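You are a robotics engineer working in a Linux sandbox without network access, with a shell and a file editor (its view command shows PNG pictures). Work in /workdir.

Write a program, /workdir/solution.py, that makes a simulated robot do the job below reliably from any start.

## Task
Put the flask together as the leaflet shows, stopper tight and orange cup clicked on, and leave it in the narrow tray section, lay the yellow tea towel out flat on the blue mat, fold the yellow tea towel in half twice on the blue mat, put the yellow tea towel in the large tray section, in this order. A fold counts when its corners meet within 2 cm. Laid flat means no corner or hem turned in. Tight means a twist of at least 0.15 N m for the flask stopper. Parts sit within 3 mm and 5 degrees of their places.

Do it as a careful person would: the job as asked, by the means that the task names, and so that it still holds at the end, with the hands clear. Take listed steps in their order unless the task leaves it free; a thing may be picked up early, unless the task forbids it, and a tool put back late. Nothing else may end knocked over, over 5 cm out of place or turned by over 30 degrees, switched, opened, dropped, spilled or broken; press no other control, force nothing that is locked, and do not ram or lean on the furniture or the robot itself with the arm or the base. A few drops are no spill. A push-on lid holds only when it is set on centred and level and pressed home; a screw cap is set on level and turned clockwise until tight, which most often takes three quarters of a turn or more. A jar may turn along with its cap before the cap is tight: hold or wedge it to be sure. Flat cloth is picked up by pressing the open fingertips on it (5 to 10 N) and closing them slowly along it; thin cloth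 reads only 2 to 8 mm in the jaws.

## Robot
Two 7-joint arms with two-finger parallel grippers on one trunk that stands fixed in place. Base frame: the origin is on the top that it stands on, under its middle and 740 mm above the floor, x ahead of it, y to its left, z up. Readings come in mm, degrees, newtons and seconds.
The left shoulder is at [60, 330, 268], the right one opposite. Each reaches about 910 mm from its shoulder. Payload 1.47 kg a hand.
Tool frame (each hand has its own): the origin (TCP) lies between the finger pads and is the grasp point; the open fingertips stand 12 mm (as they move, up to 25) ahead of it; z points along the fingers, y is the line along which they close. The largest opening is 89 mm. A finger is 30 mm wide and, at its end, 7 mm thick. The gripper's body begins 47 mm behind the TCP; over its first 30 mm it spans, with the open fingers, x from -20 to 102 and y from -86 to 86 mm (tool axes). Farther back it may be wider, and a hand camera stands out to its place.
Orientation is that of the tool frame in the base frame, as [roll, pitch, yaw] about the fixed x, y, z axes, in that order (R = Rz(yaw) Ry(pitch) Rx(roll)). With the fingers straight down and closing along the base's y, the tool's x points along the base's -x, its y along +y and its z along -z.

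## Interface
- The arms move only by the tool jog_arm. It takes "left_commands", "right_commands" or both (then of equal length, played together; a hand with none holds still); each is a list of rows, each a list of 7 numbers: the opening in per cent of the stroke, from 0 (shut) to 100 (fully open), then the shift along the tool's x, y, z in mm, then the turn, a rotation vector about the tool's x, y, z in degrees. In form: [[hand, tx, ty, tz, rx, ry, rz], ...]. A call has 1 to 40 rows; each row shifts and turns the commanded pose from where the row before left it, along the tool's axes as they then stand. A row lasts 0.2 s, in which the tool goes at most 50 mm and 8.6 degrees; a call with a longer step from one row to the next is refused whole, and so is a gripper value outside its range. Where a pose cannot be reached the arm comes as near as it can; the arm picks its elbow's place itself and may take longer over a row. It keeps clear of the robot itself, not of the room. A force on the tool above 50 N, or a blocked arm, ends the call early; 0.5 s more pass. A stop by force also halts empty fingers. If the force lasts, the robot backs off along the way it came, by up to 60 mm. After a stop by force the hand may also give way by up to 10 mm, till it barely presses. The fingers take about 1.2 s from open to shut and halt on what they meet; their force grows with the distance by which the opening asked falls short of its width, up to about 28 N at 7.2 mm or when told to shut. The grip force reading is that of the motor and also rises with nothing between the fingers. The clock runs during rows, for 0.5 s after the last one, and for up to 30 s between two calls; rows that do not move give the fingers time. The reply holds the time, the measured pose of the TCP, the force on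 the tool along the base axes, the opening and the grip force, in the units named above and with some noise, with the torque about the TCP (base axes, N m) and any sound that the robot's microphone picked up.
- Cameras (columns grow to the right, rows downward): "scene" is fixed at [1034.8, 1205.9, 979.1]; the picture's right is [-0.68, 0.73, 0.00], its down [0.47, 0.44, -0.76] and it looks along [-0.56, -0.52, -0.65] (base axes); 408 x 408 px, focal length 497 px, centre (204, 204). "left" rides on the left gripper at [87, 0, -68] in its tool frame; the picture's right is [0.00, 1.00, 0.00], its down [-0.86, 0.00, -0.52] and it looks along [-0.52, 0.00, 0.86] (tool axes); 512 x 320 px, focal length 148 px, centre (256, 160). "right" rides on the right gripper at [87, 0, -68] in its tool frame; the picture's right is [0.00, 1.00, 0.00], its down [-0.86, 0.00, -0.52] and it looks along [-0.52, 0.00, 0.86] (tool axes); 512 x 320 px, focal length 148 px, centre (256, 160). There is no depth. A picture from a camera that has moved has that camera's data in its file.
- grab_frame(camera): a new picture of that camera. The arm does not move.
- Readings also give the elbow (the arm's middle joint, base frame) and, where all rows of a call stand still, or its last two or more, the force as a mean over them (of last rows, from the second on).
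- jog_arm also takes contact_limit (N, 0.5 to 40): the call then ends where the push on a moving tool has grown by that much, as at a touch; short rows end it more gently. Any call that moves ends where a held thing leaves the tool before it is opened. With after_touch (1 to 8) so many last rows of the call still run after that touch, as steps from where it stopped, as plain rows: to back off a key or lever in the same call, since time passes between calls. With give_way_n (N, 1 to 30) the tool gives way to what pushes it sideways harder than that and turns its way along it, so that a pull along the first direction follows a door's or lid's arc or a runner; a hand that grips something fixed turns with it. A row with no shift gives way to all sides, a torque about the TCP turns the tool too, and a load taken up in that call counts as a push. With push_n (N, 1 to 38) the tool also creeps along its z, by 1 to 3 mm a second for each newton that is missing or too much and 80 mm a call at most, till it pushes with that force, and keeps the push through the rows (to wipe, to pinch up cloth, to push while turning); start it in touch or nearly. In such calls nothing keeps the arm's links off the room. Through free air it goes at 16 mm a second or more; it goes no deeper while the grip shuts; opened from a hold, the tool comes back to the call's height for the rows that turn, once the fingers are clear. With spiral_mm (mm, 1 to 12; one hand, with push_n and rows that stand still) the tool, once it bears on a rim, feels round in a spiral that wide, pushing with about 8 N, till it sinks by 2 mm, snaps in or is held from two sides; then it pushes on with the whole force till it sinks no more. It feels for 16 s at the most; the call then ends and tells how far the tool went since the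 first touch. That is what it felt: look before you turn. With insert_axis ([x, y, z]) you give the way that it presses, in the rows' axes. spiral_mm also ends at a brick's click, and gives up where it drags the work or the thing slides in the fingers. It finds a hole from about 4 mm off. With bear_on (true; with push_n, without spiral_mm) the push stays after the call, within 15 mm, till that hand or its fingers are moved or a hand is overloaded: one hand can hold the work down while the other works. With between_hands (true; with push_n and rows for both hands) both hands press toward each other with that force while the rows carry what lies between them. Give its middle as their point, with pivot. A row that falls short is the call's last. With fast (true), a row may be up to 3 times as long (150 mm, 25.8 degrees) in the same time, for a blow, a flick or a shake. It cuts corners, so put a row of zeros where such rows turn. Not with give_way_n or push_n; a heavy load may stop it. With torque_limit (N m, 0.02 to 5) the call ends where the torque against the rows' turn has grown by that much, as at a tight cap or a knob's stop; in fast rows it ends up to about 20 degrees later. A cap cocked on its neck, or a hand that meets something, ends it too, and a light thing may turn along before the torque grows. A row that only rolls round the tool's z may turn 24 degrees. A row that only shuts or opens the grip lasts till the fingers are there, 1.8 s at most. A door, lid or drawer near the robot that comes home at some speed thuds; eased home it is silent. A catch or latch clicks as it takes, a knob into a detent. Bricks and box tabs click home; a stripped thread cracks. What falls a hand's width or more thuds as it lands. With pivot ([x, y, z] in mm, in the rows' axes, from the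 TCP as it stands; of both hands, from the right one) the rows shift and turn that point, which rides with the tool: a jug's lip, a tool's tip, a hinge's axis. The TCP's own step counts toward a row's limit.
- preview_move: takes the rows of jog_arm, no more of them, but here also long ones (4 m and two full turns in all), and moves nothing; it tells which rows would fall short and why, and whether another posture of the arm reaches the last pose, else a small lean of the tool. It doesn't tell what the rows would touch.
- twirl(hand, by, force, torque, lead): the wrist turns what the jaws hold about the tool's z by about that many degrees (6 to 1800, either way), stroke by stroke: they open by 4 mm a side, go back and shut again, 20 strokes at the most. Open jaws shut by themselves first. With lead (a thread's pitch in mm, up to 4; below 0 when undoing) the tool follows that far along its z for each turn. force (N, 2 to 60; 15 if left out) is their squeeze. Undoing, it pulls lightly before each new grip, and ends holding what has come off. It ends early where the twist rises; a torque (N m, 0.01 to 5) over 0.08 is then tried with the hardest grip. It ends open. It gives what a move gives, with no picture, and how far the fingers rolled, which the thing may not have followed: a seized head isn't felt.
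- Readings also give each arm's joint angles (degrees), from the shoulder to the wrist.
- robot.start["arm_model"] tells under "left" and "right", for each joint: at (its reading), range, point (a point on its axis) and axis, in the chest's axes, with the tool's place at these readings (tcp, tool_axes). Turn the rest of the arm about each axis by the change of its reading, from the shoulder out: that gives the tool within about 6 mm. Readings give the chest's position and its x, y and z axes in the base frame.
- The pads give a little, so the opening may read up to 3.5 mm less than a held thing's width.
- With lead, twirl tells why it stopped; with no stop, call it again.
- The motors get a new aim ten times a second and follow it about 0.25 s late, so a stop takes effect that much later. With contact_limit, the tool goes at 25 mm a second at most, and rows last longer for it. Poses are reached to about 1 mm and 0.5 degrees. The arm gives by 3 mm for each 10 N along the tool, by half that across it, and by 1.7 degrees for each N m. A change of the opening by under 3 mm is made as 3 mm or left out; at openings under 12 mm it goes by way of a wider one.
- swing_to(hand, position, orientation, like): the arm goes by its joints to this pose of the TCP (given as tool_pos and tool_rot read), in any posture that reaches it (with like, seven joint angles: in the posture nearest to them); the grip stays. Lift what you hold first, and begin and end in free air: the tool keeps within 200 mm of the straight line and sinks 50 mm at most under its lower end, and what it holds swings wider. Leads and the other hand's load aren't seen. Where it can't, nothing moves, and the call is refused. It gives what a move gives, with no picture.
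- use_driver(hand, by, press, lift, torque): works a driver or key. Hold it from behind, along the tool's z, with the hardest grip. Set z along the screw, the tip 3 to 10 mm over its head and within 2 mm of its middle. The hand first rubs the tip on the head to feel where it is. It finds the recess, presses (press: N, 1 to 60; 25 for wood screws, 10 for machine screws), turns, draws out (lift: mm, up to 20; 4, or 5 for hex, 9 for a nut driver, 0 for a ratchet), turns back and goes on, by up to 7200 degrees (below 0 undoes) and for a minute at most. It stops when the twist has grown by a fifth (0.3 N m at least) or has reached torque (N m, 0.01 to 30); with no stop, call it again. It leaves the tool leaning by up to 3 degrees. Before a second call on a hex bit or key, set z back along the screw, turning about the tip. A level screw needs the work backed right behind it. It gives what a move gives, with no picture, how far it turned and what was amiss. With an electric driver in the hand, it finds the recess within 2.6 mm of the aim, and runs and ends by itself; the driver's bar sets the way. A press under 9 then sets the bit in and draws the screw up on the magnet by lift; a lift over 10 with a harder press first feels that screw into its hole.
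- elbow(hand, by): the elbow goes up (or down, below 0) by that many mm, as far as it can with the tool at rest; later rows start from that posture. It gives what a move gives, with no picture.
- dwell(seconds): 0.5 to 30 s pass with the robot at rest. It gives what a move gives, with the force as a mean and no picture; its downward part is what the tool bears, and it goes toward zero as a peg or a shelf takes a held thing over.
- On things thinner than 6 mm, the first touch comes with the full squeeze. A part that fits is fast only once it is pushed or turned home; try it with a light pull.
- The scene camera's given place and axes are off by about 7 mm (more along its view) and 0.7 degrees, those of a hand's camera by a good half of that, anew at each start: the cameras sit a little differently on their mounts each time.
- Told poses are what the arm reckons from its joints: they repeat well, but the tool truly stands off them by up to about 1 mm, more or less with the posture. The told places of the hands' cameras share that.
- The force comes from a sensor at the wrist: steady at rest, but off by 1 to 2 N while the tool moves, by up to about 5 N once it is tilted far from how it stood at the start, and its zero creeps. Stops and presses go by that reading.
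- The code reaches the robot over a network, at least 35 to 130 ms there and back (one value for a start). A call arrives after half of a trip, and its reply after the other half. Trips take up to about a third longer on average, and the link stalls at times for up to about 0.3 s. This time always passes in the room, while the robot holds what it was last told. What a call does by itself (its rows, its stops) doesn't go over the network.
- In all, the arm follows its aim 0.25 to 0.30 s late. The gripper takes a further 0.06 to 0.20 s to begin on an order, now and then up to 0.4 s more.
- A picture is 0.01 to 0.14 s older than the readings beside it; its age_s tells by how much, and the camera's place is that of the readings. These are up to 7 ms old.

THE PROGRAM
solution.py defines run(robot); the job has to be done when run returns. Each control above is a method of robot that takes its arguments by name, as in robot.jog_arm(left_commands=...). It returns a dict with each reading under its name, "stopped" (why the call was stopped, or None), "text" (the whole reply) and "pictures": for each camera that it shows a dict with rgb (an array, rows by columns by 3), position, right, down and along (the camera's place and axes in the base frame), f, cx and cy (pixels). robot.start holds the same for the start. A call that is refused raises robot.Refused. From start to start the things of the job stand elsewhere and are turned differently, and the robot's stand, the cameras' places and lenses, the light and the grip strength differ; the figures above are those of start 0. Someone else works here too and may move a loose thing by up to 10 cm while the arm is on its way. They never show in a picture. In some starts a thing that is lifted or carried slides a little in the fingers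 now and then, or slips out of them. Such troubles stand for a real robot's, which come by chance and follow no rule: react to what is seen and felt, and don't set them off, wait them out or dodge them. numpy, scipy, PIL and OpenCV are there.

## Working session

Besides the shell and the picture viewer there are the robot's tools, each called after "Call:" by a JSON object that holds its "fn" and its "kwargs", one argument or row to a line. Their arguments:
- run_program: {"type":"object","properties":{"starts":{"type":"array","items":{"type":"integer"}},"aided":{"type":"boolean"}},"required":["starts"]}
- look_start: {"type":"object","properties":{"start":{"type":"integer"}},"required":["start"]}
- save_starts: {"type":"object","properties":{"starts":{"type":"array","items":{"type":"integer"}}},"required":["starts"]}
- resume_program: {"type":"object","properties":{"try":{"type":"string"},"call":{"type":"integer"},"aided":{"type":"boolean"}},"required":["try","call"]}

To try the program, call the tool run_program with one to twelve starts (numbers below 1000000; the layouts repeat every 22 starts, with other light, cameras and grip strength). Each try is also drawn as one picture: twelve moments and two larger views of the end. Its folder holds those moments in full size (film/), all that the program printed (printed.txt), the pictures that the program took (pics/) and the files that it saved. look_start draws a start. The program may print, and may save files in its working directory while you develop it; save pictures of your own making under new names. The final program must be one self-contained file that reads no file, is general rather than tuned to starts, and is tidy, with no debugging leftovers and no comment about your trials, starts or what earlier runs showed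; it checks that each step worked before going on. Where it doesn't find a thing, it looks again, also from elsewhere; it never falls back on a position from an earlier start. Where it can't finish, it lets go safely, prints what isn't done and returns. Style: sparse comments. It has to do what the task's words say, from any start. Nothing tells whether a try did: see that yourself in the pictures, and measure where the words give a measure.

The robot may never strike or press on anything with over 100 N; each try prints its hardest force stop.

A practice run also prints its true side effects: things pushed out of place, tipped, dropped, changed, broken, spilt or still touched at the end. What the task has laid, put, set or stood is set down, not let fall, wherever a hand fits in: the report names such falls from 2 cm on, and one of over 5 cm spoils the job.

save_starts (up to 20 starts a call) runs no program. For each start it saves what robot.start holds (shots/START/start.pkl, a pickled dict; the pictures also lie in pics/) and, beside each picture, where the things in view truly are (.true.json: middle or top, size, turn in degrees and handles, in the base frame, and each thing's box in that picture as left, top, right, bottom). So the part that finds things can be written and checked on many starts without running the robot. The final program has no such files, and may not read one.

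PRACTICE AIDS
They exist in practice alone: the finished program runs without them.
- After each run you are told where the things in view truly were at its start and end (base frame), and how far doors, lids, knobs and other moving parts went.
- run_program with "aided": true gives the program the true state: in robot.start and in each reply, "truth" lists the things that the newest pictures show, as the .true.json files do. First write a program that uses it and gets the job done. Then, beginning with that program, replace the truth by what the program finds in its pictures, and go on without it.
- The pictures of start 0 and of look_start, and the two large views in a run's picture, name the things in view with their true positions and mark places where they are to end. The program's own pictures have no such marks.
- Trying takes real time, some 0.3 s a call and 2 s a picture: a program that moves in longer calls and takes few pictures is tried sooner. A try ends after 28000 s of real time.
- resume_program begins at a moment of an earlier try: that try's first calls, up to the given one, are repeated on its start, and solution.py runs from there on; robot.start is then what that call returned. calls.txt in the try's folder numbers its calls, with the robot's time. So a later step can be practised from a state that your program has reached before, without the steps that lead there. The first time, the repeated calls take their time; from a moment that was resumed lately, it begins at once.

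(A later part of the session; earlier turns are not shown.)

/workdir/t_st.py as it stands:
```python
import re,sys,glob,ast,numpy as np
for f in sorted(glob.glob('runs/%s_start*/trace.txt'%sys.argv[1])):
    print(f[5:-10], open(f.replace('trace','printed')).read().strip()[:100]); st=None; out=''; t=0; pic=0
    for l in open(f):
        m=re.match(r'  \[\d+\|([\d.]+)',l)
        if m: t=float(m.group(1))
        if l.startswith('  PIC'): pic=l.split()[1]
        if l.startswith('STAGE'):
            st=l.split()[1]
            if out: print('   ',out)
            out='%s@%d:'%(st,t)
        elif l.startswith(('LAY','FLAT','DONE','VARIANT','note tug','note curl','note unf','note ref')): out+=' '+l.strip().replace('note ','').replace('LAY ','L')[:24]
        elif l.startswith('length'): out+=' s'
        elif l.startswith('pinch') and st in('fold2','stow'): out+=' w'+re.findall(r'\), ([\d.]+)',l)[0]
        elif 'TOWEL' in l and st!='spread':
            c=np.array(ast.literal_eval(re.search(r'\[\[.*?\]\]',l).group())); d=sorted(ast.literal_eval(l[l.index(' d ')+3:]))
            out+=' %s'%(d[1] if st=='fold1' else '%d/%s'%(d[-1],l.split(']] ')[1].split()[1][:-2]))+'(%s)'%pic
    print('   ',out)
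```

Call:
{"fn": "run_program", "kwargs": {
  "starts": [105,106,107,108,109,110,111,112,113,114,115,116],
  "aided": true
}}

```text
start 105: the program ran to its end; ended at 2171 s after 1129 calls; force stops 0; side effects: none; picture: runs/064_start105/film.png
truly, at the start (base frame, mm): narrow tray section top [172.0, 830.0, 6.0], turned 88.0 degrees; flask body middle [128.0, 652.0, 68.0], turned -20.0 degrees; tea strainer middle [414.0, 673.0, 21.0], turned -101.0 degrees; white cup middle [287.0, 634.0, 20.0], turned 95.0 degrees; flask stopper middle [380.0, 619.0, 16.0], turned -177.0 degrees; orange cup middle [213.0, 640.0, 26.0], turned 89.0 degrees; yellow tea towel middle [282.0, 376.0, 18.0], its own corners [[333.0, 358.0, 2.0], [281.0, 281.0, 2.0], [179.0, 363.0, 2.0], [316.0, 547.0, 2.0]], 30% lying open; blue mat top [267.0, 327.0, 1.0], turned 90.0 degrees; large tray section top [341.0, 824.0, 6.0], turned 88.0 degrees; flask leaflet middle [-51.0, 660.0, 133.0], turned 89.0 degrees; green shorts middle [281.0, -72.0, 30.0], its own corners (two of the hem, then the upper outer ends) [[232.0, -30.0, 1.0], [252.0, -138.0, 1.0], [270.0, -158.0, 35.0], [178.0, -68.0, 2.0]], the middle of its top edge [308.0, -154.0, 49.0], 23% lying open; picnic tray middle [299.0, 825.0, 14.0], turned 88.0 degrees
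truly, at the end (base frame, mm): narrow tray section top [172.0, 830.0, 6.0], turned 88.0 degrees; flask body middle [175.0, 878.0, 74.0], turned -15.0 degrees; orange cup middle [175.0, 878.0, 144.0], turned 89.0 degrees; yellow tea towel middle [352.0, 825.0, 10.0], its own corners [[453.0, 751.0, 14.0], [450.0, 745.0, 7.0], [454.0, 760.0, 20.0], [457.0, 762.0, 20.0]], 27% lying open; blue mat top [267.0, 327.0, 1.0], turned 90.0 degrees; large tray section top [341.0, 824.0, 6.0], turned 88.0 degrees; picnic tray middle [299.0, 825.0, 14.0], turned 88.0 degrees; green shorts middle [281.0, -72.0, 30.0], its own corners (two of the hem, then the upper outer ends) [[232.0, -30.0, 1.0], [252.0, -138.0, 1.0], [270.0, -158.0, 35.0], [178.0, -68.0, 2.0]], the middle of its top edge [308.0, -154.0, 49.0], 23% lying open; long divider middle [172.0, 1161.0, 27.0], turned 180.0 degrees; folded beige shorts middle [286.0, -433.0, 24.0], turned 91.0 degrees; folded blue shorts middle [294.0, -430.0, 8.0], turned 89.0 degrees; short divider middle [172.0, 1225.0, 27.0], turned 180.0 degrees

start 106: the program ran to its end; ended at 1856 s after 942 calls; force stops 0; side effects: none; picture: runs/064_start106/film.png
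truly, at the start (base frame, mm): narrow tray section top [142.0, 826.0, 6.0], turned 91.0 degrees; flask body middle [112.0, 646.0, 68.0], turned 37.0 degrees; tea strainer middle [464.0, 669.0, 21.0], turned 69.0 degrees; white cup middle [414.0, 608.0, 21.0], turned -89.0 degrees; flask stopper middle [345.0, 643.0, 16.0], turned -1.0 degrees; orange cup middle [259.0, 636.0, 26.0], turned 91.0 degrees; yellow tea towel middle [291.0, 354.0, 21.0], its own corners [[334.0, 321.0, 2.0], [238.0, 284.0, 2.0], [261.0, 337.0, 66.0], [383.0, 510.0, 2.0]], 27% lying open; blue mat top [267.0, 327.0, 1.0], turned 90.0 degrees; large tray section top [311.0, 829.0, 6.0], turned 91.0 degrees; flask leaflet middle [-51.0, 694.0, 133.0], turned 93.0 degrees; green shorts middle [281.0, -72.0, 30.0], its own corners (two of the hem, then the upper outer ends) [[232.0, -30.0, 1.0], [252.0, -138.0, 1.0], [270.0, -158.0, 35.0], [178.0, -68.0, 2.0]], the middle of its top edge [308.0, -154.0, 49.0], 23% lying open; picnic tray middle [269.0, 828.0, 14.0], turned 91.0 degrees
truly, at the end (base frame, mm): narrow tray section top [142.0, 826.0, 6.0], turned 91.0 degrees; flask body middle [141.0, 871.0, 74.0], turned 43.0 degrees; orange cup middle [141.0, 871.0, 144.0], turned 91.0 degrees; yellow tea towel middle [327.0, 838.0, 11.0], its own corners [[435.0, 792.0, 15.0], [432.0, 787.0, 14.0], [435.0, 781.0, 7.0], [436.0, 780.0, 9.0]], 26% lying open; blue mat top [267.0, 327.0, 1.0], turned 90.0 degrees; large tray section top [311.0, 829.0, 6.0], turned 91.0 degrees; picnic tray middle [269.0, 828.0, 14.0], turned 91.0 degrees; green shorts middle [281.0, -73.0, 30.0], its own corners (two of the hem, then the upper outer ends) [[232.0, -30.0, 1.0], [252.0, -138.0, 1.0],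 [270.0, -158.0, 35.0], [178.0, -68.0, 2.0]], the middle of its top edge [308.0, -155.0, 49.0], 24% lying open; long divider middle [172.0, 1161.0, 27.0], turned 180.0 degrees; short divider middle [172.0, 1193.0, 27.0], turned 180.0 degrees; short divider middle [172.0, 1225.0, 27.0], turned 180.0 degrees; folded beige shorts middle [286.0, -433.0, 24.0], turned 91.0 degrees; flask leaflet middle [-51.0, 694.0, 133.0], turned 93.0 degrees; divider stand middle [172.0, 1225.0, 10.0], turned 90.0 degrees; folded blue shorts middle [294.0, -430.0, 8.0], turned 89.0 degrees

start 107: the program ran to its end; ended at 1423 s after 713 calls; force stops 0; side effects: none; picture: runs/064_start107/film.png
truly, at the start (base frame, mm): narrow tray section top [157.0, 763.0, 6.0], turned 92.0 degrees; flask body middle [145.0, 584.0, 68.0], turned -56.0 degrees; tea strainer middle [328.0, 618.0, 21.0], turned 49.0 degrees; white cup middle [462.0, 594.0, 20.0], turned -23.0 degrees; flask stopper middle [364.0, 556.0, 16.0], turned 92.0 degrees; orange cup middle [261.0, 597.0, 26.0], turned 0.0 degrees; yellow tea towel middle [277.0, 322.0, 17.0], its own corners [[304.0, 285.0, 2.0], [222.0, 251.0, 2.0], [173.0, 357.0, 2.0], [409.0, 437.0, 2.0]], 32% lying open; blue mat top [267.0, 277.0, 1.0], turned 90.0 degrees; large tray section top [326.0, 768.0, 6.0], turned 92.0 degrees; flask leaflet middle [-47.0, 622.0, 133.0], turned 91.0 degrees; green shorts middle [281.0, -122.0, 30.0], its own corners (two of the hem, then the upper outer ends) [[232.0, -80.0, 1.0], [252.0, -188.0, 1.0], [270.0, -208.0, 35.0], [178.0, -118.0, 2.0]], the middle of its top edge [308.0, -204.0, 49.0], 23% lying open; picnic tray middle [284.0, 766.0, 14.0], turned 92.0 degrees
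truly, at the end (base frame, mm): narrow tray section top [157.0, 763.0, 6.0], turned 92.0 degrees; flask body middle [158.0, 806.0, 74.0], turned -45.0 degrees; orange cup middle [158.0, 806.0, 144.0], turned 55.0 degrees; yellow tea towel middle [332.0, 761.0, 10.0], its own corners [[448.0, 704.0, 10.0], [427.0, 701.0, 24.0], [440.0, 695.0, 9.0], [420.0, 708.0, 9.0]], 26% lying open; blue mat top [267.0, 277.0, 1.0], turned 90.0 degrees; large tray section top [326.0, 768.0, 6.0], turned 92.0 degrees; picnic tray middle [284.0, 766.0, 14.0], turned 92.0 degrees; green shorts middle [281.0, -122.0, 30.0], its own corners (two of the hem, then the upper outer ends) [[232.0, -80.0, 1.0], [252.0, -188.0, 1.0], [270.0, -208.0, 35.0], [178.0, -118.0, 2.0]], the middle of its top edge [308.0, -204.0, 49.0], 23% lying open; long divider middle [172.0, 1111.0, 27.0], turned 180.0 degrees; short divider middle [172.0, 1143.0, 27.0], turned -180.0 degrees; flask leaflet middle [-47.0, 622.0, 133.0], turned 91.0 degrees; short divider middle [172.0, 1175.0, 27.0], turned -180.0 degrees

start 108: the program ran to its end; ended at 1935 s after 1028 calls; force stops 0; side effects: none; picture: runs/064_start108/film.png
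truly, at the start (base frame, mm): narrow tray section top [145.0, 821.0, 6.0], turned 91.0 degrees; flask body middle [145.0, 660.0, 68.0], turned 76.0 degrees; tea strainer middle [459.0, 668.0, 21.0], turned -154.0 degrees; white cup middle [307.0, 633.0, 20.0], turned 93.0 degrees; flask stopper middle [381.0, 658.0, 16.0], turned 87.0 degrees; orange cup middle [236.0, 643.0, 26.0], turned 85.0 degrees; yellow tea towel middle [281.0, 424.0, 18.0], its own corners [[301.0, 397.0, 2.0], [241.0, 341.0, 2.0], [296.0, 432.0, 42.0], [291.0, 579.0, 2.0]], 29% lying open; blue mat top [267.0, 327.0, 1.0], turned 90.0 degrees; large tray section top [314.0, 826.0, 6.0], turned 91.0 degrees; flask leaflet middle [-72.0, 688.0, 133.0], turned 87.0 degrees; picnic tray middle [272.0, 824.0, 14.0], turned 91.0 degrees; green shorts middle [281.0, -72.0, 30.0], its own corners (two of the hem, then the upper outer ends) [[232.0, -30.0, 1.0], [252.0, -138.0, 1.0], [270.0, -158.0, 35.0], [178.0, -68.0, 2.0]], the middle of its top edge [308.0, -154.0, 49.0], 23% lying open
truly, at the end (base frame, mm): narrow tray section top [145.0, 821.0, 6.0], turned 91.0 degrees; flask body middle [146.0, 868.0, 74.0], turned 75.0 degrees; orange cup middle [146.0, 868.0, 144.0], turned 82.0 degrees; yellow tea towel middle [373.0, 455.0, 6.0], its own corners [[437.0, 556.0, 3.0], [445.0, 549.0, 3.0], [435.0, 572.0, 9.0], [442.0, 559.0, 8.0]], 26% lying open; blue mat top [267.0, 327.0, 1.0], turned 90.0 degrees; large tray section top [314.0, 826.0, 6.0], turned 91.0 degrees; green shorts middle [281.0, -72.0, 30.0], its own corners (two of the hem, then the upper outer ends) [[232.0, -30.0, 1.0], [252.0, -138.0, 1.0], [270.0, -158.0, 35.0], [178.0, -68.0, 2.0]], the middle of its top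 edge [308.0, -154.0, 49.0], 23% lying open; picnic tray middle [272.0, 825.0, 14.0], turned 91.0 degrees; folded beige shorts middle [286.0, -433.0, 24.0], turned 91.0 degrees; folded blue shorts middle [294.0, -430.0, 8.0], turned 89.0 degrees

start 109: the program ran to its end; ended at 271 s after 155 calls; force stops 0; side effects: flask is still touched; picture: runs/064_start109/film.png
truly, at the start (base frame, mm): narrow tray section top [153.0, 820.0, 6.0], turned 92.0 degrees; flask body middle [124.0, 654.0, 68.0], turned -93.0 degrees; tea strainer middle [464.0, 656.0, 21.0], turned 147.0 degrees; white cup middle [303.0, 662.0, 20.0], turned -167.0 degrees; flask stopper middle [384.0, 611.0, 16.0], turned 38.0 degrees; orange cup middle [214.0, 650.0, 26.0], turned -109.0 degrees; yellow tea towel middle [288.0, 377.0, 17.0], its own corners [[332.0, 346.0, 2.0], [266.0, 285.0, 2.0], [205.0, 333.0, 10.0], [284.0, 527.0, 2.0]], 30% lying open; blue mat top [267.0, 327.0, 1.0], turned 90.0 degrees; large tray section top [322.0, 826.0, 6.0], turned 92.0 degrees; flask leaflet middle [-45.0, 664.0, 133.0], turned 87.0 degrees; green shorts middle [281.0, -72.0, 30.0], its own corners (two of the hem, then the upper outer ends) [[232.0, -30.0, 1.0], [252.0, -138.0, 1.0], [270.0, -158.0, 35.0], [178.0, -68.0, 2.0]], the middle of its top edge [308.0, -154.0, 49.0], 23% lying open; picnic tray middle [280.0, 825.0, 14.0], turned 92.0 degrees
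truly, at the end (base frame, mm): narrow tray section top [153.0, 820.0, 6.0], turned 92.0 degrees; flask body middle [435.0, 203.0, 69.0], turned -179.0 degrees; tea strainer middle [435.0, 203.0, 126.0], turned 141.0 degrees; white cup middle [303.0, 662.0, 20.0], turned -167.0 degrees; flask stopper middle [384.0, 611.0, 16.0], turned 38.0 degrees; orange cup middle [214.0, 650.0, 26.0], turned -109.0 degrees; yellow tea towel middle [288.0, 377.0, 17.0], its own corners [[332.0, 346.0, 2.0], [266.0, 285.0, 2.0], [205.0, 333.0, 10.0], [284.0, 527.0, 2.0]], 30% lying open; blue mat top [267.0, 327.0, 1.0], turned 90.0 degrees; large tray section top [322.0, 826.0, 6.0], turned 92.0 degrees; green shorts middle [281.0, -72.0, 30.0], its own corners (two of the hem, then the upper outer ends) [[232.0, -30.0, 1.0], [252.0, -138.0, 1.0], [270.0, -158.0, 35.0], [178.0, -68.0, 2.0]], the middle of its top edge [308.0, -154.0, 49.0], 23% lying open
Flask: the stopper was not found

start 110: the program ran to its end; ended at 393 s after 182 calls; force stops 0; side effects: flask is still touched; flask inner is still touched; picture: runs/064_start110/film.png
truly, at the start (base frame, mm): narrow tray section top [136.0, 811.0, 6.0], turned 91.0 degrees; flask body middle [148.0, 599.0, 69.0], turned 172.0 degrees; tea strainer middle [475.0, 618.0, 21.0], turned 49.0 degrees; white cup middle [315.0, 630.0, 20.0], turned 86.0 degrees; flask stopper middle [421.0, 658.0, 16.0], turned 103.0 degrees; orange cup middle [236.0, 651.0, 26.0], turned 92.0 degrees; yellow tea towel middle [268.0, 377.0, 19.0], its own corners [[317.0, 342.0, 2.0], [230.0, 299.0, 2.0], [272.0, 347.0, 39.0], [307.0, 548.0, 2.0]], 26% lying open; blue mat top [267.0, 327.0, 1.0], turned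 90.0 degrees; large tray section top [305.0, 814.0, 6.0], turned 91.0 degrees; flask leaflet middle [-54.0, 677.0, 133.0], turned 88.0 degrees; green shorts middle [281.0, -72.0, 30.0], its own corners (two of the hem, then the upper outer ends) [[232.0, -30.0, 1.0], [252.0, -138.0, 1.0], [270.0, -158.0, 35.0], [178.0, -68.0, 2.0]], the middle of its top edge [308.0, -154.0, 49.0], 23% lying open; picnic tray middle [263.0, 813.0, 14.0], turned 91.0 degrees
truly, at the end (base frame, mm): narrow tray section top [136.0, 811.0, 6.0], turned 91.0 degrees; flask body middle [435.0, 200.0, 69.0], turned 85.0 degrees; white cup middle [433.0, 202.0, 205.0], turned -148.0 degrees; flask stopper middle [436.0, 200.0, 135.0], turned 6.0 degrees; orange cup middle [236.0, 651.0, 26.0], turned 92.0 degrees; yellow tea towel middle [268.0, 377.0, 19.0], its own corners [[317.0, 342.0, 2.0], [230.0, 299.0, 2.0], [272.0, 347.0, 39.0], [309.0, 549.0, 2.0]], 26% lying open; blue mat top [267.0, 327.0, 1.0], turned 90.0 degrees; large tray section top [305.0, 814.0, 6.0], turned 91.0 degrees; green shorts middle [281.0, -72.0, 30.0], its own corners (two of the hem, then the upper outer ends) [[232.0, -30.0, 1.0], [252.0, -138.0, 1.0], [270.0, -158.0, 35.0], [178.0, -68.0, 2.0]], the middle of its top edge [308.0, -154.0, 49.0], 23% lying open
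Flask: the white cup does not sit in its place

start 111: the program ran to its end; ended at 1889 s after 975 calls; force stops 1, the hardest at 50 N; side effects: picnic towel is still touched; picture: runs/064_start111/film.png
truly, at the start (base frame, mm): narrow tray section top [153.0, 777.0, 6.0], turned 89.0 degrees; flask body middle [123.0, 606.0, 68.0], turned -93.0 degrees; tea strainer middle [488.0, 498.0, 21.0], turned 26.0 degrees; white cup middle [411.0, 600.0, 20.0], turned 16.0 degrees; flask stopper middle [303.0, 589.0, 16.0], turned 112.0 degrees; orange cup middle [205.0, 606.0, 26.0], turned 107.0 degrees; yellow tea towel middle [307.0, 326.0, 22.0], its own corners [[324.0, 290.0, 2.0], [247.0, 247.0, 6.0], [317.0, 298.0, 38.0], [418.0, 430.0, 2.0]], 24% lying open; blue mat top [267.0, 277.0, 1.0], turned 90.0 degrees; large tray section top [322.0, 773.0, 6.0], turned 89.0 degrees; flask leaflet middle [-40.0, 652.0, 133.0], turned 89.0 degrees; green shorts middle [281.0, -122.0, 30.0], its own corners (two of the hem, then the upper outer ends) [[232.0, -80.0, 1.0], [252.0, -188.0, 1.0], [270.0, -208.0, 35.0], [178.0, -118.0, 2.0]], the middle of its top edge [308.0, -204.0, 49.0], 23% lying open; picnic tray middle [280.0, 774.0, 14.0], turned 89.0 degrees
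truly, at the end (base frame, mm): narrow tray section top [153.0, 777.0, 6.0], turned 89.0 degrees; flask body middle [155.0, 824.0, 74.0], turned -93.0 degrees; orange cup middle [155.0, 824.0, 144.0], turned 56.0 degrees; yellow tea towel middle [348.0, 280.0, 7.0], its own corners [[489.0, 496.0, 3.0], [241.0, 475.0, 43.0], [239.0, 64.0, 39.0], [484.0, 68.0, 2.0]], 88% lying open; blue mat top [267.0, 277.0, 1.0], turned 90.0 degrees; large tray section top [322.0, 773.0, 6.0], turned 89.0 degrees; green shorts middle [281.0, -122.0, 30.0], its own corners (two of the hem, then the upper outer ends) [[232.0, -80.0, 1.0], [252.0, -188.0, 1.0], [270.0, -208.0, 35.0], [178.0, -118.0, 2.0]], the middle of its top edge [308.0, -204.0, 49.0], 23% lying open; picnic tray middle [280.0, 774.0, 14.0], turned 89.0 degrees; flask leaflet middle [-40.0, 652.0, 133.0], turned 89.0 degrees

start 112: the program ran to its end; ended at 1838 s after 965 calls; force stops 0; side effects: none; picture: runs/064_start112/film.png
truly, at the start (base frame, mm): narrow tray section top [130.0, 823.0, 6.0], turned 86.0 degrees; flask body middle [106.0, 649.0, 68.0], turned -89.0 degrees; tea strainer middle [500.0, 694.0, 21.0], turned 52.0 degrees; white cup middle [308.0, 642.0, 20.0], turned 81.0 degrees; flask stopper middle [429.0, 644.0, 16.0], turned 40.0 degrees; orange cup middle [199.0, 641.0, 26.0], turned -113.0 degrees; yellow tea towel middle [230.0, 400.0, 20.0], its own corners [[256.0, 375.0, 2.0], [186.0, 320.0, 2.0], [237.0, 408.0, 27.0], [278.0, 554.0, 2.0]], 26% lying open; blue mat top [267.0, 327.0, 1.0], turned 90.0 degrees; large tray section top [299.0, 812.0, 6.0], turned 86.0 degrees; flask leaflet middle [-73.0, 646.0, 133.0], turned 91.0 degrees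; green shorts middle [281.0, -72.0, 30.0], its own corners (two of the hem, then the upper outer ends) [[232.0, -30.0, 1.0], [252.0, -138.0, 1.0], [270.0, -158.0, 35.0], [178.0, -68.0, 2.0]], the middle of its top edge [308.0, -154.0, 49.0], 23% lying open; picnic tray middle [257.0, 815.0, 14.0], turned 86.0 degrees
truly, at the end (base frame, mm): narrow tray section top [130.0, 824.0, 6.0], turned 86.0 degrees; flask body middle [132.0, 868.0, 74.0], turned -88.0 degrees; orange cup middle [132.0, 868.0, 144.0], turned -113.0 degrees; yellow tea towel middle [382.0, 450.0, 8.0], its own corners [[436.0, 535.0, 9.0], [441.0, 565.0, 2.0], [450.0, 552.0, 6.0], [426.0, 539.0, 5.0]], 26% lying open; blue mat top [267.0, 327.0, 1.0], turned 90.0 degrees; large tray section top [299.0, 813.0, 6.0], turned 86.0 degrees; green shorts middle [281.0, -72.0, 30.0], its own corners (two of the hem, then the upper outer ends) [[232.0, -30.0, 1.0], [252.0, -138.0, 1.0], [270.0, -158.0, 35.0], [178.0, -68.0, 2.0]], the middle of its top edge [308.0, -154.0, 49.0], 23% lying open; picnic tray middle [257.0, 815.0, 14.0], turned 86.0 degrees; folded beige shorts middle [286.0, -433.0, 24.0], turned 91.0 degrees; flask leaflet middle [-73.0, 646.0, 133.0], turned 91.0 degrees; folded blue shorts middle [294.0, -430.0, 8.0], turned 89.0 degrees

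start 113: the program ran to its end; ended at 1599 s after 783 calls; force stops 0; side effects: none; picture: runs/064_start113/film.png
truly, at the start (base frame, mm): narrow tray section top [162.0, 831.0, 6.0], turned 86.0 degrees; flask body middle [105.0, 636.0, 68.0], turned 94.0 degrees; tea strainer middle [302.0, 665.0, 21.0], turned -43.0 degrees; white cup middle [396.0, 630.0, 20.0], turned 4.0 degrees; flask stopper middle [496.0, 543.0, 16.0], turned -124.0 degrees; orange cup middle [238.0, 635.0, 26.0], turned 84.0 degrees; yellow tea towel middle [232.0, 372.0, 22.0], its own corners [[264.0, 341.0, 2.0], [176.0, 303.0, 2.0], [242.0, 359.0, 56.0], [319.0, 497.0, 3.0]], 24% lying open; blue mat top [267.0, 327.0, 1.0], turned 90.0 degrees; large tray section top [330.0, 819.0, 6.0], turned 86.0 degrees; flask leaflet middle [-76.0, 680.0, 133.0], turned 87.0 degrees; green shorts middle [281.0, -72.0, 30.0], its own corners (two of the hem, then the upper outer ends) [[232.0, -30.0, 1.0], [252.0, -138.0, 1.0], [270.0, -158.0, 35.0], [178.0, -68.0, 2.0]], the middle of its top edge [308.0, -154.0, 49.0], 23% lying open; picnic tray middle [288.0, 822.0, 14.0], turned 86.0 degrees
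truly, at the end (base frame, mm): narrow tray section top [162.0, 831.0, 6.0], turned 86.0 degrees; flask body middle [167.0, 878.0, 74.0], turned 94.0 degrees; orange cup middle [167.0, 878.0, 144.0], turned 84.0 degrees; yellow tea towel middle [334.0, 820.0, 10.0], its own corners [[425.0, 746.0, 16.0], [429.0, 745.0, 12.0], [434.0, 740.0, 10.0], [434.0, 743.0, 7.0]], 26% lying open; blue mat top [267.0, 327.0, 1.0], turned 90.0 degrees; large tray section top [330.0, 819.0, 6.0], turned 86.0 degrees; picnic tray middle [288.0, 822.0, 14.0], turned 86.0 degrees; green shorts middle [281.0, -72.0, 30.0], its own corners (two of the hem, then the upper outer ends) [[232.0, -30.0, 1.0], [252.0, -138.0, 1.0], [270.0, -158.0, 35.0], [178.0, -68.0, 2.0]], the middle of its top edge [308.0, -154.0, 49.0], 23% lying open; long divider middle [172.0, 1161.0, 27.0], turned 180.0 degrees; folded beige shorts middle [286.0, -433.0, 24.0], turned 91.0 degrees; folded blue shorts middle [294.0, -430.0, 8.0], turned 89.0 degrees

start 114: the program ran to its end; ended at 1907 s after 1023 calls; force stops 0; side effects: none; picture: runs/064_start114/film.png
truly, at the start (base frame, mm): narrow tray section top [147.0, 817.0, 6.0], turned 95.0 degrees; flask body middle [84.0, 646.0, 68.0], turned -161.0 degrees; tea strainer middle [474.0, 630.0, 21.0], turned -133.0 degrees; white cup middle [248.0, 626.0, 20.0], turned 17.0 degrees; flask stopper middle [356.0, 645.0, 16.0], turned -67.0 degrees; orange cup middle [169.0, 645.0, 26.0], turned 98.0 degrees; yellow tea towel middle [300.0, 405.0, 18.0], its own corners [[337.0, 373.0, 2.0], [264.0, 321.0, 2.0], [177.0, 522.0, 2.0], [395.0, 544.0, 2.0]], 32% lying open; blue mat top [267.0, 327.0, 1.0], turned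 90.0 degrees; large tray section top [316.0, 831.0, 6.0], turned 95.0 degrees; flask leaflet middle [-75.0, 638.0, 133.0], turned 89.0 degrees; green shorts middle [281.0, -72.0, 30.0], its own corners (two of the hem, then the upper outer ends) [[232.0, -30.0, 1.0], [252.0, -138.0, 1.0], [270.0, -158.0, 35.0], [178.0, -68.0, 2.0]], the middle of its top edge [308.0, -154.0, 49.0], 23% lying open; picnic tray middle [274.0, 827.0, 14.0], turned 95.0 degrees
truly, at the end (base frame, mm): narrow tray section top [147.0, 817.0, 6.0], turned 95.0 degrees; flask body middle [143.0, 868.0, 74.0], turned -165.0 degrees; orange cup middle [143.0, 868.0, 144.0], turned 98.0 degrees; yellow tea towel middle [318.0, 833.0, 10.0], its own corners [[431.0, 779.0, 10.0], [432.0, 780.0, 7.0], [427.0, 777.0, 17.0], [428.0, 781.0, 14.0]], 26% lying open; blue mat top [267.0, 327.0, 1.0], turned 90.0 degrees; large tray section top [316.0, 831.0, 6.0], turned 95.0 degrees; picnic tray middle [274.0, 827.0, 14.0], turned 95.0 degrees; green shorts middle [280.0, -71.0, 30.0], its own corners (two of the hem, then the upper outer ends) [[232.0, -30.0, 1.0], [252.0, -138.0, 1.0], [270.0, -158.0, 35.0], [178.0, -68.0, 2.0]], the middle of its top edge [308.0, -154.0, 50.0], 24% lying open; long divider middle [172.0, 1161.0, 27.0], turned 180.0 degrees; short divider middle [172.0, 1193.0, 27.0], turned 180.0 degrees; short divider middle [172.0, 1225.0, 27.0], turned 180.0 degrees; divider stand middle [172.0, 1225.0, 10.0], turned 90.0 degrees; folded beige shorts middle [286.0, -433.0, 24.0], turned 91.0 degrees; folded blue shorts middle [294.0, -430.0, 8.0], turned 89.0 degrees; short divider middle [172.0, 1257.0, 27.0], turned 180.0 degrees

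start 115: the program ran to its end; ended at 1422 s after 747 calls; force stops 1, the hardest at 50 N; side effects: none; picture: runs/064_start115/film.png
truly, at the start (base frame, mm): narrow tray section top [174.0, 829.0, 6.0], turned 87.0 degrees; flask body middle [145.0, 653.0, 68.0], turned -177.0 degrees; tea strainer middle [419.0, 666.0, 21.0], turned 12.0 degrees; white cup middle [317.0, 652.0, 20.0], turned -90.0 degrees; flask stopper middle [433.0, 603.0, 16.0], turned -45.0 degrees; orange cup middle [245.0, 653.0, 26.0], turned 89.0 degrees; yellow tea towel middle [285.0, 378.0, 21.0], its own corners [[318.0, 351.0, 2.0], [250.0, 287.0, 3.0], [298.0, 381.0, 40.0], [339.0, 512.0, 2.0]], 25% lying open; blue mat top [267.0, 327.0, 1.0], turned 90.0 degrees; large tray section top [342.0, 819.0, 6.0], turned 87.0 degrees; flask leaflet middle [-44.0, 669.0, 133.0], turned 85.0 degrees; green shorts middle [281.0, -72.0, 30.0], its own corners (two of the hem, then the upper outer ends) [[232.0, -30.0, 1.0], [252.0, -138.0, 1.0], [270.0, -158.0, 35.0], [178.0, -68.0, 2.0]], the middle of its top edge [308.0, -154.0, 49.0], 23% lying open; picnic tray middle [300.0, 822.0, 14.0], turned 87.0 degrees
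truly, at the end (base frame, mm): narrow tray section top [174.0, 829.0, 6.0], turned 87.0 degrees; flask body middle [176.0, 875.0, 74.0], turned -173.0 degrees; orange cup middle [176.0, 875.0, 144.0], turned 136.0 degrees; yellow tea towel middle [347.0, 821.0, 9.0], its own corners [[453.0, 755.0, 7.0], [452.0, 752.0, 8.0], [459.0, 763.0, 14.0], [456.0, 765.0, 16.0]], 27% lying open; blue mat top [267.0, 327.0, 1.0], turned 90.0 degrees; large tray section top [342.0, 820.0, 6.0], turned 87.0 degrees; picnic tray middle [300.0, 822.0, 14.0], turned 87.0 degrees; green shorts middle [281.0, -72.0, 30.0], its own corners (two of the hem, then the upper outer ends) [[232.0, -30.0, 1.0], [252.0, -138.0, 1.0], [270.0, -158.0, 35.0], [178.0, -68.0, 2.0]], the middle of its top edge [308.0, -154.0, 49.0], 23% lying open; long divider middle [172.0, 1161.0, 27.0], turned 180.0 degrees; folded beige shorts middle [286.0, -433.0, 24.0], turned 91.0 degrees; folded blue shorts middle [294.0, -430.0, 8.0], turned 89.0 degrees; short divider middle [172.0, 1225.0, 27.0], turned 180.0 degrees

start 116: the program ran to its end; ended at 2083 s after 1104 calls; force stops 0; side effects: none; picture: runs/064_start116/film.png
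truly, at the start (base frame, mm): narrow tray section top [160.0, 812.0, 6.0], turned 91.0 degrees; flask body middle [115.0, 656.0, 68.0], turned 179.0 degrees; tea strainer middle [459.0, 673.0, 21.0], turned 80.0 degrees; white cup middle [430.0, 599.0, 21.0], turned 141.0 degrees; flask stopper middle [217.0, 635.0, 16.0], turned 55.0 degrees; orange cup middle [324.0, 648.0, 26.0], turned -12.0 degrees; yellow tea towel middle [315.0, 409.0, 23.0], its own corners [[369.0, 372.0, 2.0], [273.0, 313.0, 2.0], [314.0, 390.0, 55.0], [394.0, 537.0, 2.0]], 22% lying open; blue mat top [267.0, 327.0, 1.0], turned 90.0 degrees; large tray section top [329.0, 814.0, 6.0], turned 91.0 degrees; flask leaflet middle [-45.0, 714.0, 133.0], turned 90.0 degrees; green shorts middle [281.0, -72.0, 30.0], its own corners (two of the hem, then the upper outer ends) [[232.0, -30.0, 1.0], [252.0, -138.0, 1.0], [270.0, -158.0, 35.0], [178.0, -68.0, 2.0]], the middle of its top edge [308.0, -154.0, 49.0], 23% lying open; picnic tray middle [287.0, 813.0, 14.0], turned 91.0 degrees
truly, at the end (base frame, mm): narrow tray section top [160.0, 812.0, 6.0], turned 91.0 degrees; flask body middle [163.0, 855.0, 74.0], turned 165.0 degrees; orange cup middle [163.0, 855.0, 144.0], turned 50.0 degrees; yellow tea towel middle [239.0, 456.0, 4.0], its own corners [[400.0, 651.0, 1.0], [147.0, 641.0, 1.0], [84.0, 246.0, 9.0], [358.0, 275.0, 9.0]], 91% lying open; blue mat top [267.0, 327.0, 1.0], turned 90.0 degrees; large tray section top [329.0, 814.0, 6.0], turned 91.0 degrees; flask leaflet middle [-45.0, 714.0, 133.0], turned 90.0 degrees; green shorts middle [281.0, -72.0, 30.0], its own corners (two of the hem, then the upper outer ends) [[232.0, -30.0, 1.0], [252.0, -138.0, 1.0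], [270.0, -158.0, 35.0], [178.0, -68.0, 2.0]], the middle of its top edge [308.0, -154.0, 49.0], 23% lying open; picnic tray middle [287.0, 813.0, 14.0], turned 91.0 degrees; folded beige shorts middle [286.0, -433.0, 24.0], turned 91.0 degrees; folded blue shorts middle [294.0, -430.0, 8.0], turned 89.0 degrees
```

```bash
cd /workdir; sed -i "s/        elif l.startswith('length')/        elif l.startswith('note lying'): out+=' ly'+l.split()[2]\n        elif l.startswith('length')/" t_st.py; python3 t_st.py 064 | cut -c1-260
```

```text
064_start105 
    spread@375: s s s s L1 L-1 tug FLAT
    fold1@730: 6(40) 6(42)
    fold2@776: w6.7 ly0 350/117(43) 15/26(44) 9/16(45)
    stow@816: 9/16(48) w9.3 w9.6 w7.5 ly97 5/125(49) 19/79(50) 9/36(51) 12/27(52) 13/27(53) DONE 13
    spread@919: unfold [405.04967877 796 s s s L1 L-1 tug curl (-1, 1) 0 curl (1, -1) 0 curl (-1, 1) 1 curl (1, -1) 1 L1 L-1 tug curl (1, -1) 0 curl (1, -1) 1 L1 L-1 tug curl (1, -1) 0 curl (1, -1) 1 L1 s L1 L-1 tug FLAT
    fold1@1930: 7(125) 7(127)
    fold2@1974: w4.9 ly0 350/119(128) 11/24(129) 9/18(130)
    stow@2015: 9/18(133) w6.7 ly193 11/137(134) w6.4 ly26 8/127(135) w6.4 ly75 16/128(136) 14/81(137) 35/46(138) 17/22(139) 18/21(140) 17/21(141) 18/21(142)
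    spread@2170:
064_start106 
    spread@423: s L1 L-1 s s s s s L1 L-1 tug FLAT
    fold1@988: 3(52) 3(54)
    fold2@1034: w6.1 ly0 359/111(55) 13/33(56) 4/17(57)
    stow@1075: 4/17(60) w7.6 ly27 11/127(61) w8.4 ly44 4/125(62) w5.7 ly303 37/136(63) 60/78(64) 9/37(65) 20/28(66) 17/28(67) DONE 17
    spread@1189: unfold [385.1737081  808 s L1 L-1 tug curl (-1, -1) 0 curl (-1, -1) 1 L1 L-1 tug FLAT
    fold1@1611: 9(98) 9(100)
    fold2@1657: w3.1 ly0 356/127(101) 22/25(102) 10/23(103)
    stow@1704: 10/23(106) w9.7 w5.2 ly383 17/141(107) w6.7 ly494 24/127(108) 39/70(109) 8/41(110) 11/27(111) 11/24(112) 12/24(113) 12/25(114)
    spread@1855:
064_start107 
    spread@384: s L1 L-1 tug FLAT
    fold1@592: 3(37) 3(39)
    fold2@638: w7.6 ly0 359/114(40) 9/19(41) 6/17(42)
    stow@679: 6/17(45) w7.9 ly145 9/124(46) w7.9 ly48 8/132(47) w6.1 ly87 47/131(48) 52/76(49) 5/37(50) 22/27(51) 20/22(52) 17/22(53) 15/22(54)
    spread@832: unfold [405.04       746 s s s s s L1 L-1 tug FLAT
    fold1@1263: 18(71) 18(73)
    fold2@1304: w3.2 ly0 353/114(74) 29/33(75) 31/24(76)
    stow@1345: 31/24(79) w6.8 ly0 24/140(80) 40/80(81) 21/37(82) 26/30(83) 28/30(84) DONE 28
064_start108 
    spread@372: s L1 L-1 tug FLAT
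    fold1@570: 3(37) 3(39)
    fold2@612: w6.5 ly0 352/112(40) 7/19(41) 4/15(42)
    stow@651: 4/15(45) w7.2 ly225 18/129(46) w7.6 ly122 9/129(47) w8.4 ly347 7/131(48) 22/80(49) 9/37(50) 7/21(51) 7/21(52) DONE 7
    spread@759: unfold [381.04088846 808 s L-1 tug curl (-1, 1) 0 curl (-1, 1) 1 L1 L-1 tug FLAT
    fold1@1129: 6(83) 6(85)
    fold2@1167: w3.6 ly0 346/132(86) 20/38(87) 19/37(88)
    stow@1212: 19/37(91) w7.2 ly416 27/129(92) w6.5 ly358 27/129(93) w6.5 ly435 34/133(94) 44/80(95) 22/55(96) 33/46(97) 21/40(98) 21/44(99) 21/45(100)
    spread@1357: unfold [391.1737081  812 s s s s s s L1 L-1 tug FLAT
    fold1@1812: 5(118) 5(120)
    fold2@1856: w4.0 ly0 356/122(121) 24/36(122) 25/43(123) 25/23(124) 25/22(125)
    spread@1934:
064_start109 Flask: the stopper was not found
    
064_start110 Flask: the white cup does not sit in its place
    
064_start111 
    spread@378: s L1 L-1 tug FLAT
    fold1@575: 10(37) 10(39)
    fold2@620: w2.9 ly0 350/125(40) 55/32(41) 15/22(42)
    stow@662: 15/22(45) w7.2 ly132 30/142(46) w6.1 ly306 39/138(47) w7.5 ly49 36/137(48) 46/83(49) 6/37(50) 10/25(51) 7/21(52) DONE 7
    spread@771: unfold [389.06109063 756 s L1 L-1 tug FLAT
    fold1@1009: 6(65) 6(67)
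    fold2@1055: w3.2 ly0 347/127(68) 23/38(69) 22/39(70) 21/31(71) 21/31(72)
    spread@1143: unfold [397.04 471.04] s s s s L1 L-1 tug curl (-1, -1) 0 curl (-1, 1) 0 curl (1, -1) 0 curl (-1, 1) 1 L1 L-1 tug curl (-1, 1) 0 curl (1, -1) 0 curl (-1, 1) 1 curl (1, -1) 1 L1 L-1
064_start112 
    spread@368: s L1 L-1 tug FLAT
    fold1@571: 4(37) 4(39)
    fold2@616: w4.1 ly0 357/114(40) 18/23(41) 12/20(42)
    stow@655: 12/20(45) w8.1 ly209 10/128(46) w13.3 w11.1 ly238 33/126(47) 117/73(48) 138/44(49) 153/30(50) 154/29(51) 156/27(52) 157/27(53)
    spread@798: unfold [365.04       790 s s s s s L1 L-1 tug FLAT
    fold1@1217: 8(70) 8(72)
    fold2@1262: w3.3 ly0 348/118(73) 18/41(74) 11/42(75) 10/18(76)
    stow@1332: 10/18(79) w5.9 ly345 28/142(80) w9.6 w10.4 ly333 97/136(81) 125/87(82) 163/39(83) 174/31(84) 176/30(85) 177/26(86) 177/26(87)
    spread@1473: unfold [359.04       780 s L1 L-1 tug FLAT
    fold1@1714: 23(100) 23(102)
    fold2@1753: w3.3 ly0 346/118(103) 30/45(104) 33/46(105) 30/35(106) 30/30(107)
    spread@1837:
064_start113 
    spread@366: s s s s s s s s s s s L1 L-1 L1 L-1 L1 L-1 L1 s L1 L-1 tug curl (1, -1) 0 FLAT
    fold1@1406: 9(62) 9(64)
    fold2@1450: w6.4 ly0 359/115(65) 13/25(66) 8/20(67)
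    stow@1495: 8/20(70) w10.0 w7.2 ly151 26/140(71) w7.2 ly235 34/138(72) 33/86(73) 36/36(74) 11/23(75) 11/21(76) DONE 11
064_start114 
    spread@381: s L1 L-1 tug FLAT
    fold1@581: 5(41) 5(43)
    fold2@627: w4.8 ly0 352/112(44) 18/24(45) 11/23(46)
    stow@665: 11/23(49) w7.1 ly360 52/140(50) w8.8 ly435 53/142(51) w6.0 ly356 48/141(52) 59/82(53) 32/36(54) 8/26(55) 9/25(56) DONE 9
    spread@770: unfold [385.04       816 s L1 L-1 L1 L-1 tug FLAT
    fold1@1101: 4(71) 4(73)
    fold2@1144: w3.6 ly0 344/116(74) 20/39(75) 15/37(76) 20/23(77) 26/23(78)
    spread@1227: unfold [395.04       529 s s L1 L-1 tug curl (-1, 1) 0 curl (1, -1) 0 curl (1, -1) 1 tug L1 L-1 tug FLAT
    fold1@1712: 5(109) 5(111)
    fold2@1756: w5.6 ly0 352/119(112) 19/28(113) 18/18(114)
    stow@1795: 18/18(119) w5.6 ly294 15/126(120) w7.1 ly511 11/132(121) w9.5 ly273 15/129(122) 12/78(123) 15/38(124) 6/21(125) 6/21(126) DONE 6
064_start115 
    spread@368: s s s L1 L-1 tug FLAT
    fold1@657: 11(39) 11(41)
    fold2@700: w4.0 ly0 350/121(42) 21/24(43) 15/21(44)
    stow@739: 15/21(47) w7.9 ly23 10/135(48) w6.5 ly358 32/130(49) w10.0 ly0 33/128(50) 103/76(51) 113/42(52) 127/34(53) 128/33(54) 127/26(55) 127/26(56)
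    spread@887: unfold [403.04088846 792 s L1 L-1 tug L1 L-1 tug FLAT
    fold1@1268: 8(77) 8(79)
    fold2@1310: w3.1 ly0 351/126(80) 19/36(81) 16/25(82)
    stow@1350: 16/25(85) w6.5 ly0 7/136(86) 30/84(87) 21/37(88) 14/24(89) 14/23(90) DONE 14
064_start116 
    spread@369: s s s s L1 L-1 L1 L-1 tug curl (-1, 1) 0 curl (1, -1) 0 curl (-1, 1) 1 curl (1, -1) 1 L1 L-1 L1 s L1 L-1 tug curl (-1, 1) 0 curl (1, -1) 0 curl (-1, 1) 1 curl (1, -1) 1 L1 L-1 L1 L-1 tug curl (-1, 1) 0 curl (1, -1) 0 curl (-1, 1) 1 curl (1, -1)
    spread@2083:
```

```bash
cd /workdir; grep -v "^  \[" runs/064_start109/trace.txt | tail -48 | cut -c1-150; echo; tail -42 runs/064_start110/trace.txt | cut -c1-230
```

```text
  PIC 27 left call 111
  PIC 28 left call 113
  PIC 29 left call 115
  PIC 30 left call 117
part orange cup [214.4 650.7] 0.9
part white cup [302.9 662.5] 0.89
part stopper [383.8 611.5] 0.58
   TRUTH orange cup [214.0, 650.0, 26.0] 0 -109.0 [0.0, 52.0]
   TRUTH white cup [303.0, 662.0, 20.0] 0 -167.0 [0.0, 40.0]
   TRUTH stopper [384.0, 611.0, 16.0] 0 38.0 [0.0, 31.0]
  PIC 31 left call 120
top stopper [391.2 603.1] 0.46
  PIC 32 left call 123
  PIC 33 left call 125
  PIC 34 left call 127
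  PIC 35 left call 129
part orange cup [214.2 650.8] 0.9
part white cup [303.  662.5] 0.89
part stopper [383.8 611.8] 0.56
   TRUTH orange cup [214.0, 650.0, 26.0] 0 -109.0 [0.0, 52.0]
   TRUTH white cup [303.0, 662.0, 20.0] 0 -167.0 [0.0, 40.0]
   TRUTH stopper [384.0, 611.0, 16.0] 0 38.0 [0.0, 31.0]
  PIC 36 left call 132
top stopper [391.4 603.3] 0.46
  PIC 37 left call 135
  PIC 38 left call 137
  PIC 39 left call 139
  PIC 40 left call 141
part orange cup [213.7 650.3] 0.9
part white cup [302.9 662.3] 0.87
part stopper [384.1 611.2] 0.5
   TRUTH orange cup [214.0, 650.0, 26.0] 0 -109.0 [0.0, 52.0]
   TRUTH white cup [303.0, 662.0, 20.0] 0 -167.0 [0.0, 40.0]
   TRUTH stopper [384.0, 611.0, 16.0] 0 38.0 [0.0, 31.0]
  PIC 41 left call 144
top stopper [382.3 611.5] 0.58
  PIC 42 left call 146
top stopper [391.5 602.9] 0.44
  PIC 43 left call 149
  PIC 44 left call 151
  PIC 45 left call 153
  PIC 46 left call 155
part orange cup [214.4 650.7] 0.9
part white cup [303.6 662.5] 0.89
part stopper [384.3 611.1] 0.44
   TRUTH orange cup [214.0, 650.0, 26.0] 0 -109.0 [0.0, 52.0]
   TRUTH white cup [303.0, 662.0, 20.0] 0 -167.0 [0.0, 40.0]
   TRUTH stopper [384.0, 611.0, 16.0] 0 38.0 [0.0, 31.0]

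  [152|312.4|403] jog_arm  L p[314.4,629.8,240.7] r[-180,0,-40] F[0.1,-0.6,0.3] M[0.07,0.02,0.0] w88.8 g0 q[-46,-15,-4,131,-1,64,-89] 
  [153|315.8|407] swing_to  L p[329.7,599.9,260.1] r[-180,0,90] F[0.4,-0.3,0.2] M[0.02,0.08,0.0] w88.8 g0 q[-47,-18,2,130,0,68,44] 
  PIC 31 left call 154
  [155|318.4|410] swing_to  L p[349.9,620.4,259.7] r[-180,0,0] F[0.3,-0.6,0.0] M[0.07,0.05,0.0] w88.8 g0 q[-42,-12,-3,125,-1,68,-44] 
  PIC 32 left call 156
  [157|321.0|414] swing_to  L p[329.7,600.1,239.9] r[-180,0,-90] F[0.6,-0.4,0.7] M[0.05,0.09,0.0] w88.8 g0 q[-42,-17,-3,133,-1,65,-134] 
  PIC 33 left call 158
  [159|324.3|418] swing_to  L p[344.9,379.3,360.4] r[-180,0,0] F[0.2,-0.3,0.1] M[0.03,0.05,0.0] w88.8 g0 q[-10,-36,0,127,0,89,-10] 
  PIC 34 left call 160
part orange cup [236.2 650.9] 0.89
part white cup [337.2 525.2] 0.85
   TRUTH orange cup [236.0, 651.0, 26.0] 0 92.0 [0.0, 52.0]
   TRUTH white cup [335.0, 525.0, 22.0] 177 -67.0 [1.0, 44.0]
  [161|327.1|422] swing_to  L p[337.3,525.0,234.7] r[180,0,-55] F[0.5,-0.5,0.6] M[0.06,0.09,0.01] w88.8 g0 q[-35,-26,0,140,0,66,-90] 
  [162|328.6|424] jog_arm  L p[337.8,525.0,130.6] r[180,0,-55] F[0.6,-0.5,0.0] M[0.07,0.09,0.0] w88.8 g0 q[-34,-17,-1,151,-1,45,-89] 
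  PIC 35 left call 163
top white cup [334.2 528.3] 0.87
  [164|333.0|429] swing_to  L p[337.6,525.1,130.4] r[-180,0,125] F[0.7,-0.1,0.7] M[-0.01,0.12,0.0] w88.8 g0 q[-38,-17,2,152,1,45,89] 
  PIC 36 left call 165
top white cup [337.6 524. ] 0.89
   TRUTH white cup [335.0, 525.0, 22.0] 177 -67.0 [1.0, 44.0]
  [166|336.3|433] swing_to  L p[336.2,526.5,80.1] r[-180,0,0] F[0.4,-0.5,0.1] M[0.06,0.08,0.01] w88.8 g0 q[-30,-9,-5,155,-2,34,-34] 
  [167|337.5|434] jog_arm  L p[336.1,526.4,80.1] r[-180,0,0] F[0.5,-0.4,0.2] M[0.05,0.09,0.01] w70.9 g0 q[-31,-9,-5,155,-2,34,-34] 
  [168|339.9|437] jog_arm {'contact_limit': 4} L p[335.6,526.0,36.4] r[-180,0,0] F[0.5,-0.5,0.2] M[0.05,0.1,0.0] w70.9 g0 q[-30,-1,-5,156,0,24,-35] 
  [169|341.9|440] jog_arm  L p[335.7,525.9,37.3] r[-180,0,0] F[0.3,-0.5,0.4] M[0.06,0.06,0.0] w46.8 g28 q[-30,-1,-5,156,0,25,-35] 
  [170|342.9|443] jog_arm  L p[335.6,525.9,103.3] r[-180,0,0] F[1.0,-0.1,0.3] M[0.0,0.15,0.01] w46.8 g27 q[-34,-13,-1,154,-1,39,-35] 
  [171|345.8|447] jog_arm  L p[404.9,364.4,103.1] r[180,0,-80] F[0.9,-0.3,0.3] M[0.04,0.15,0.0] w46.8 g27 q[-11,-12,5,152,2,39,-87] 
  [172|347.4|449] jog_arm  L p[405.2,364.9,201.5] r[180,0,-80] F[0.5,0.0,0.1] M[-0.01,0.08,0.0] w46.8 g27 q[-10,-22,4,143,2,59,-87] 
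  [173|349.6|452] jog_arm  L p[434.2,202.5,201.0] r[180,0,-80] F[0.3,-0.2,0.2] M[0.02,0.07,0.01] w46.8 g27 q[0,-13,18,135,5,58,-65] 
  [174|351.9|455] jog_arm {'contact_limit': 8} L p[434.3,201.6,185.0] r[-180,0,-80] F[0.3,0.0,0.0] M[-0.01,0.05,0.01] w46.4 g27 q[0,-12,18,136,5,55,-65] ["stopped in row 8 (left hand): the force on the tool changed by as much as w
set on white cup 29.69871827038085
  [175|369.1|482] jog_arm {'push_n': 9,'spiral_mm': 4} L p[435.3,201.9,184.4] r[-179,0,-81] F[0.4,0.3,7.6] M[0.03,0.1,0.04] w46.4 g26 q[1,-12,18,137,4,54,-65] ['the left tool went since the first touch: [0.2, -0.2, -0.7]']
set on spiral white cup 29.098718270380857
  [176|385.9|510] jog_arm {'push_n': 9,'spiral_mm': 4} L p[435.5,201.9,184.4] r[-180,0,-80] F[0.7,1.0,8.1] M[0.18,0.0,0.0] w46.4 g27 q[2,-12,17,136,4,54,-64] ['the left tool went since the first touch: [0.1, 0.0, 0.0]']
set on spiral white cup 29.098718270380857
  [177|387.5|512] jog_arm  L p[435.5,202.1,184.5] r[-180,0,-80] F[0.2,-0.1,0.1] M[0.01,0.04,0.01] w66.4 g0 q[2,-12,17,136,4,54,-64] 
  [178|388.6|514] jog_arm  L p[433.2,201.4,227.1] r[-180,0,-80] F[0.6,-0.5,0.2] M[0.06,0.1,0.0] w66.4 g0 q[2,-15,16,132,5,62,-65] 
  [179|389.4|515] jog_arm  L p[433.4,201.3,202.3] r[180,0,-80] F[0.6,-0.1,0.0] M[0.0,0.09,0.01] w66.4 g0 q[2,-13,16,135,4,58,-65] 
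  [180|391.4|517] jog_arm  L p[432.9,201.9,202.9] r[180,0,-80] F[0.6,-0.1,0.1] M[0.01,0.09,0.01] w46.4 g27 q[2,-13,16,135,4,58,-65] 
  [181|392.3|519] jog_arm {'contact_limit': 2} L p[433.2,201.9,202.9] r[180,0,-80] F[0.6,0.5,0.3] M[-0.07,0.1,0.01] w46.4 g27 q[2,-13,16,135,4,58,-65] ["stopped in row 2 (left hand): the force on the tool changed by as much as was
press white cup 178.96680638438136 21.966806384381357
  [182|393.2|520] jog_arm  L p[433.0,201.8,237.8] r[180,0,-80] F[0.3,-0.3,0.3] M[0.03,0.05,0.01] w46.4 g27 q[2,-15,15,131,5,64,-65] 
```

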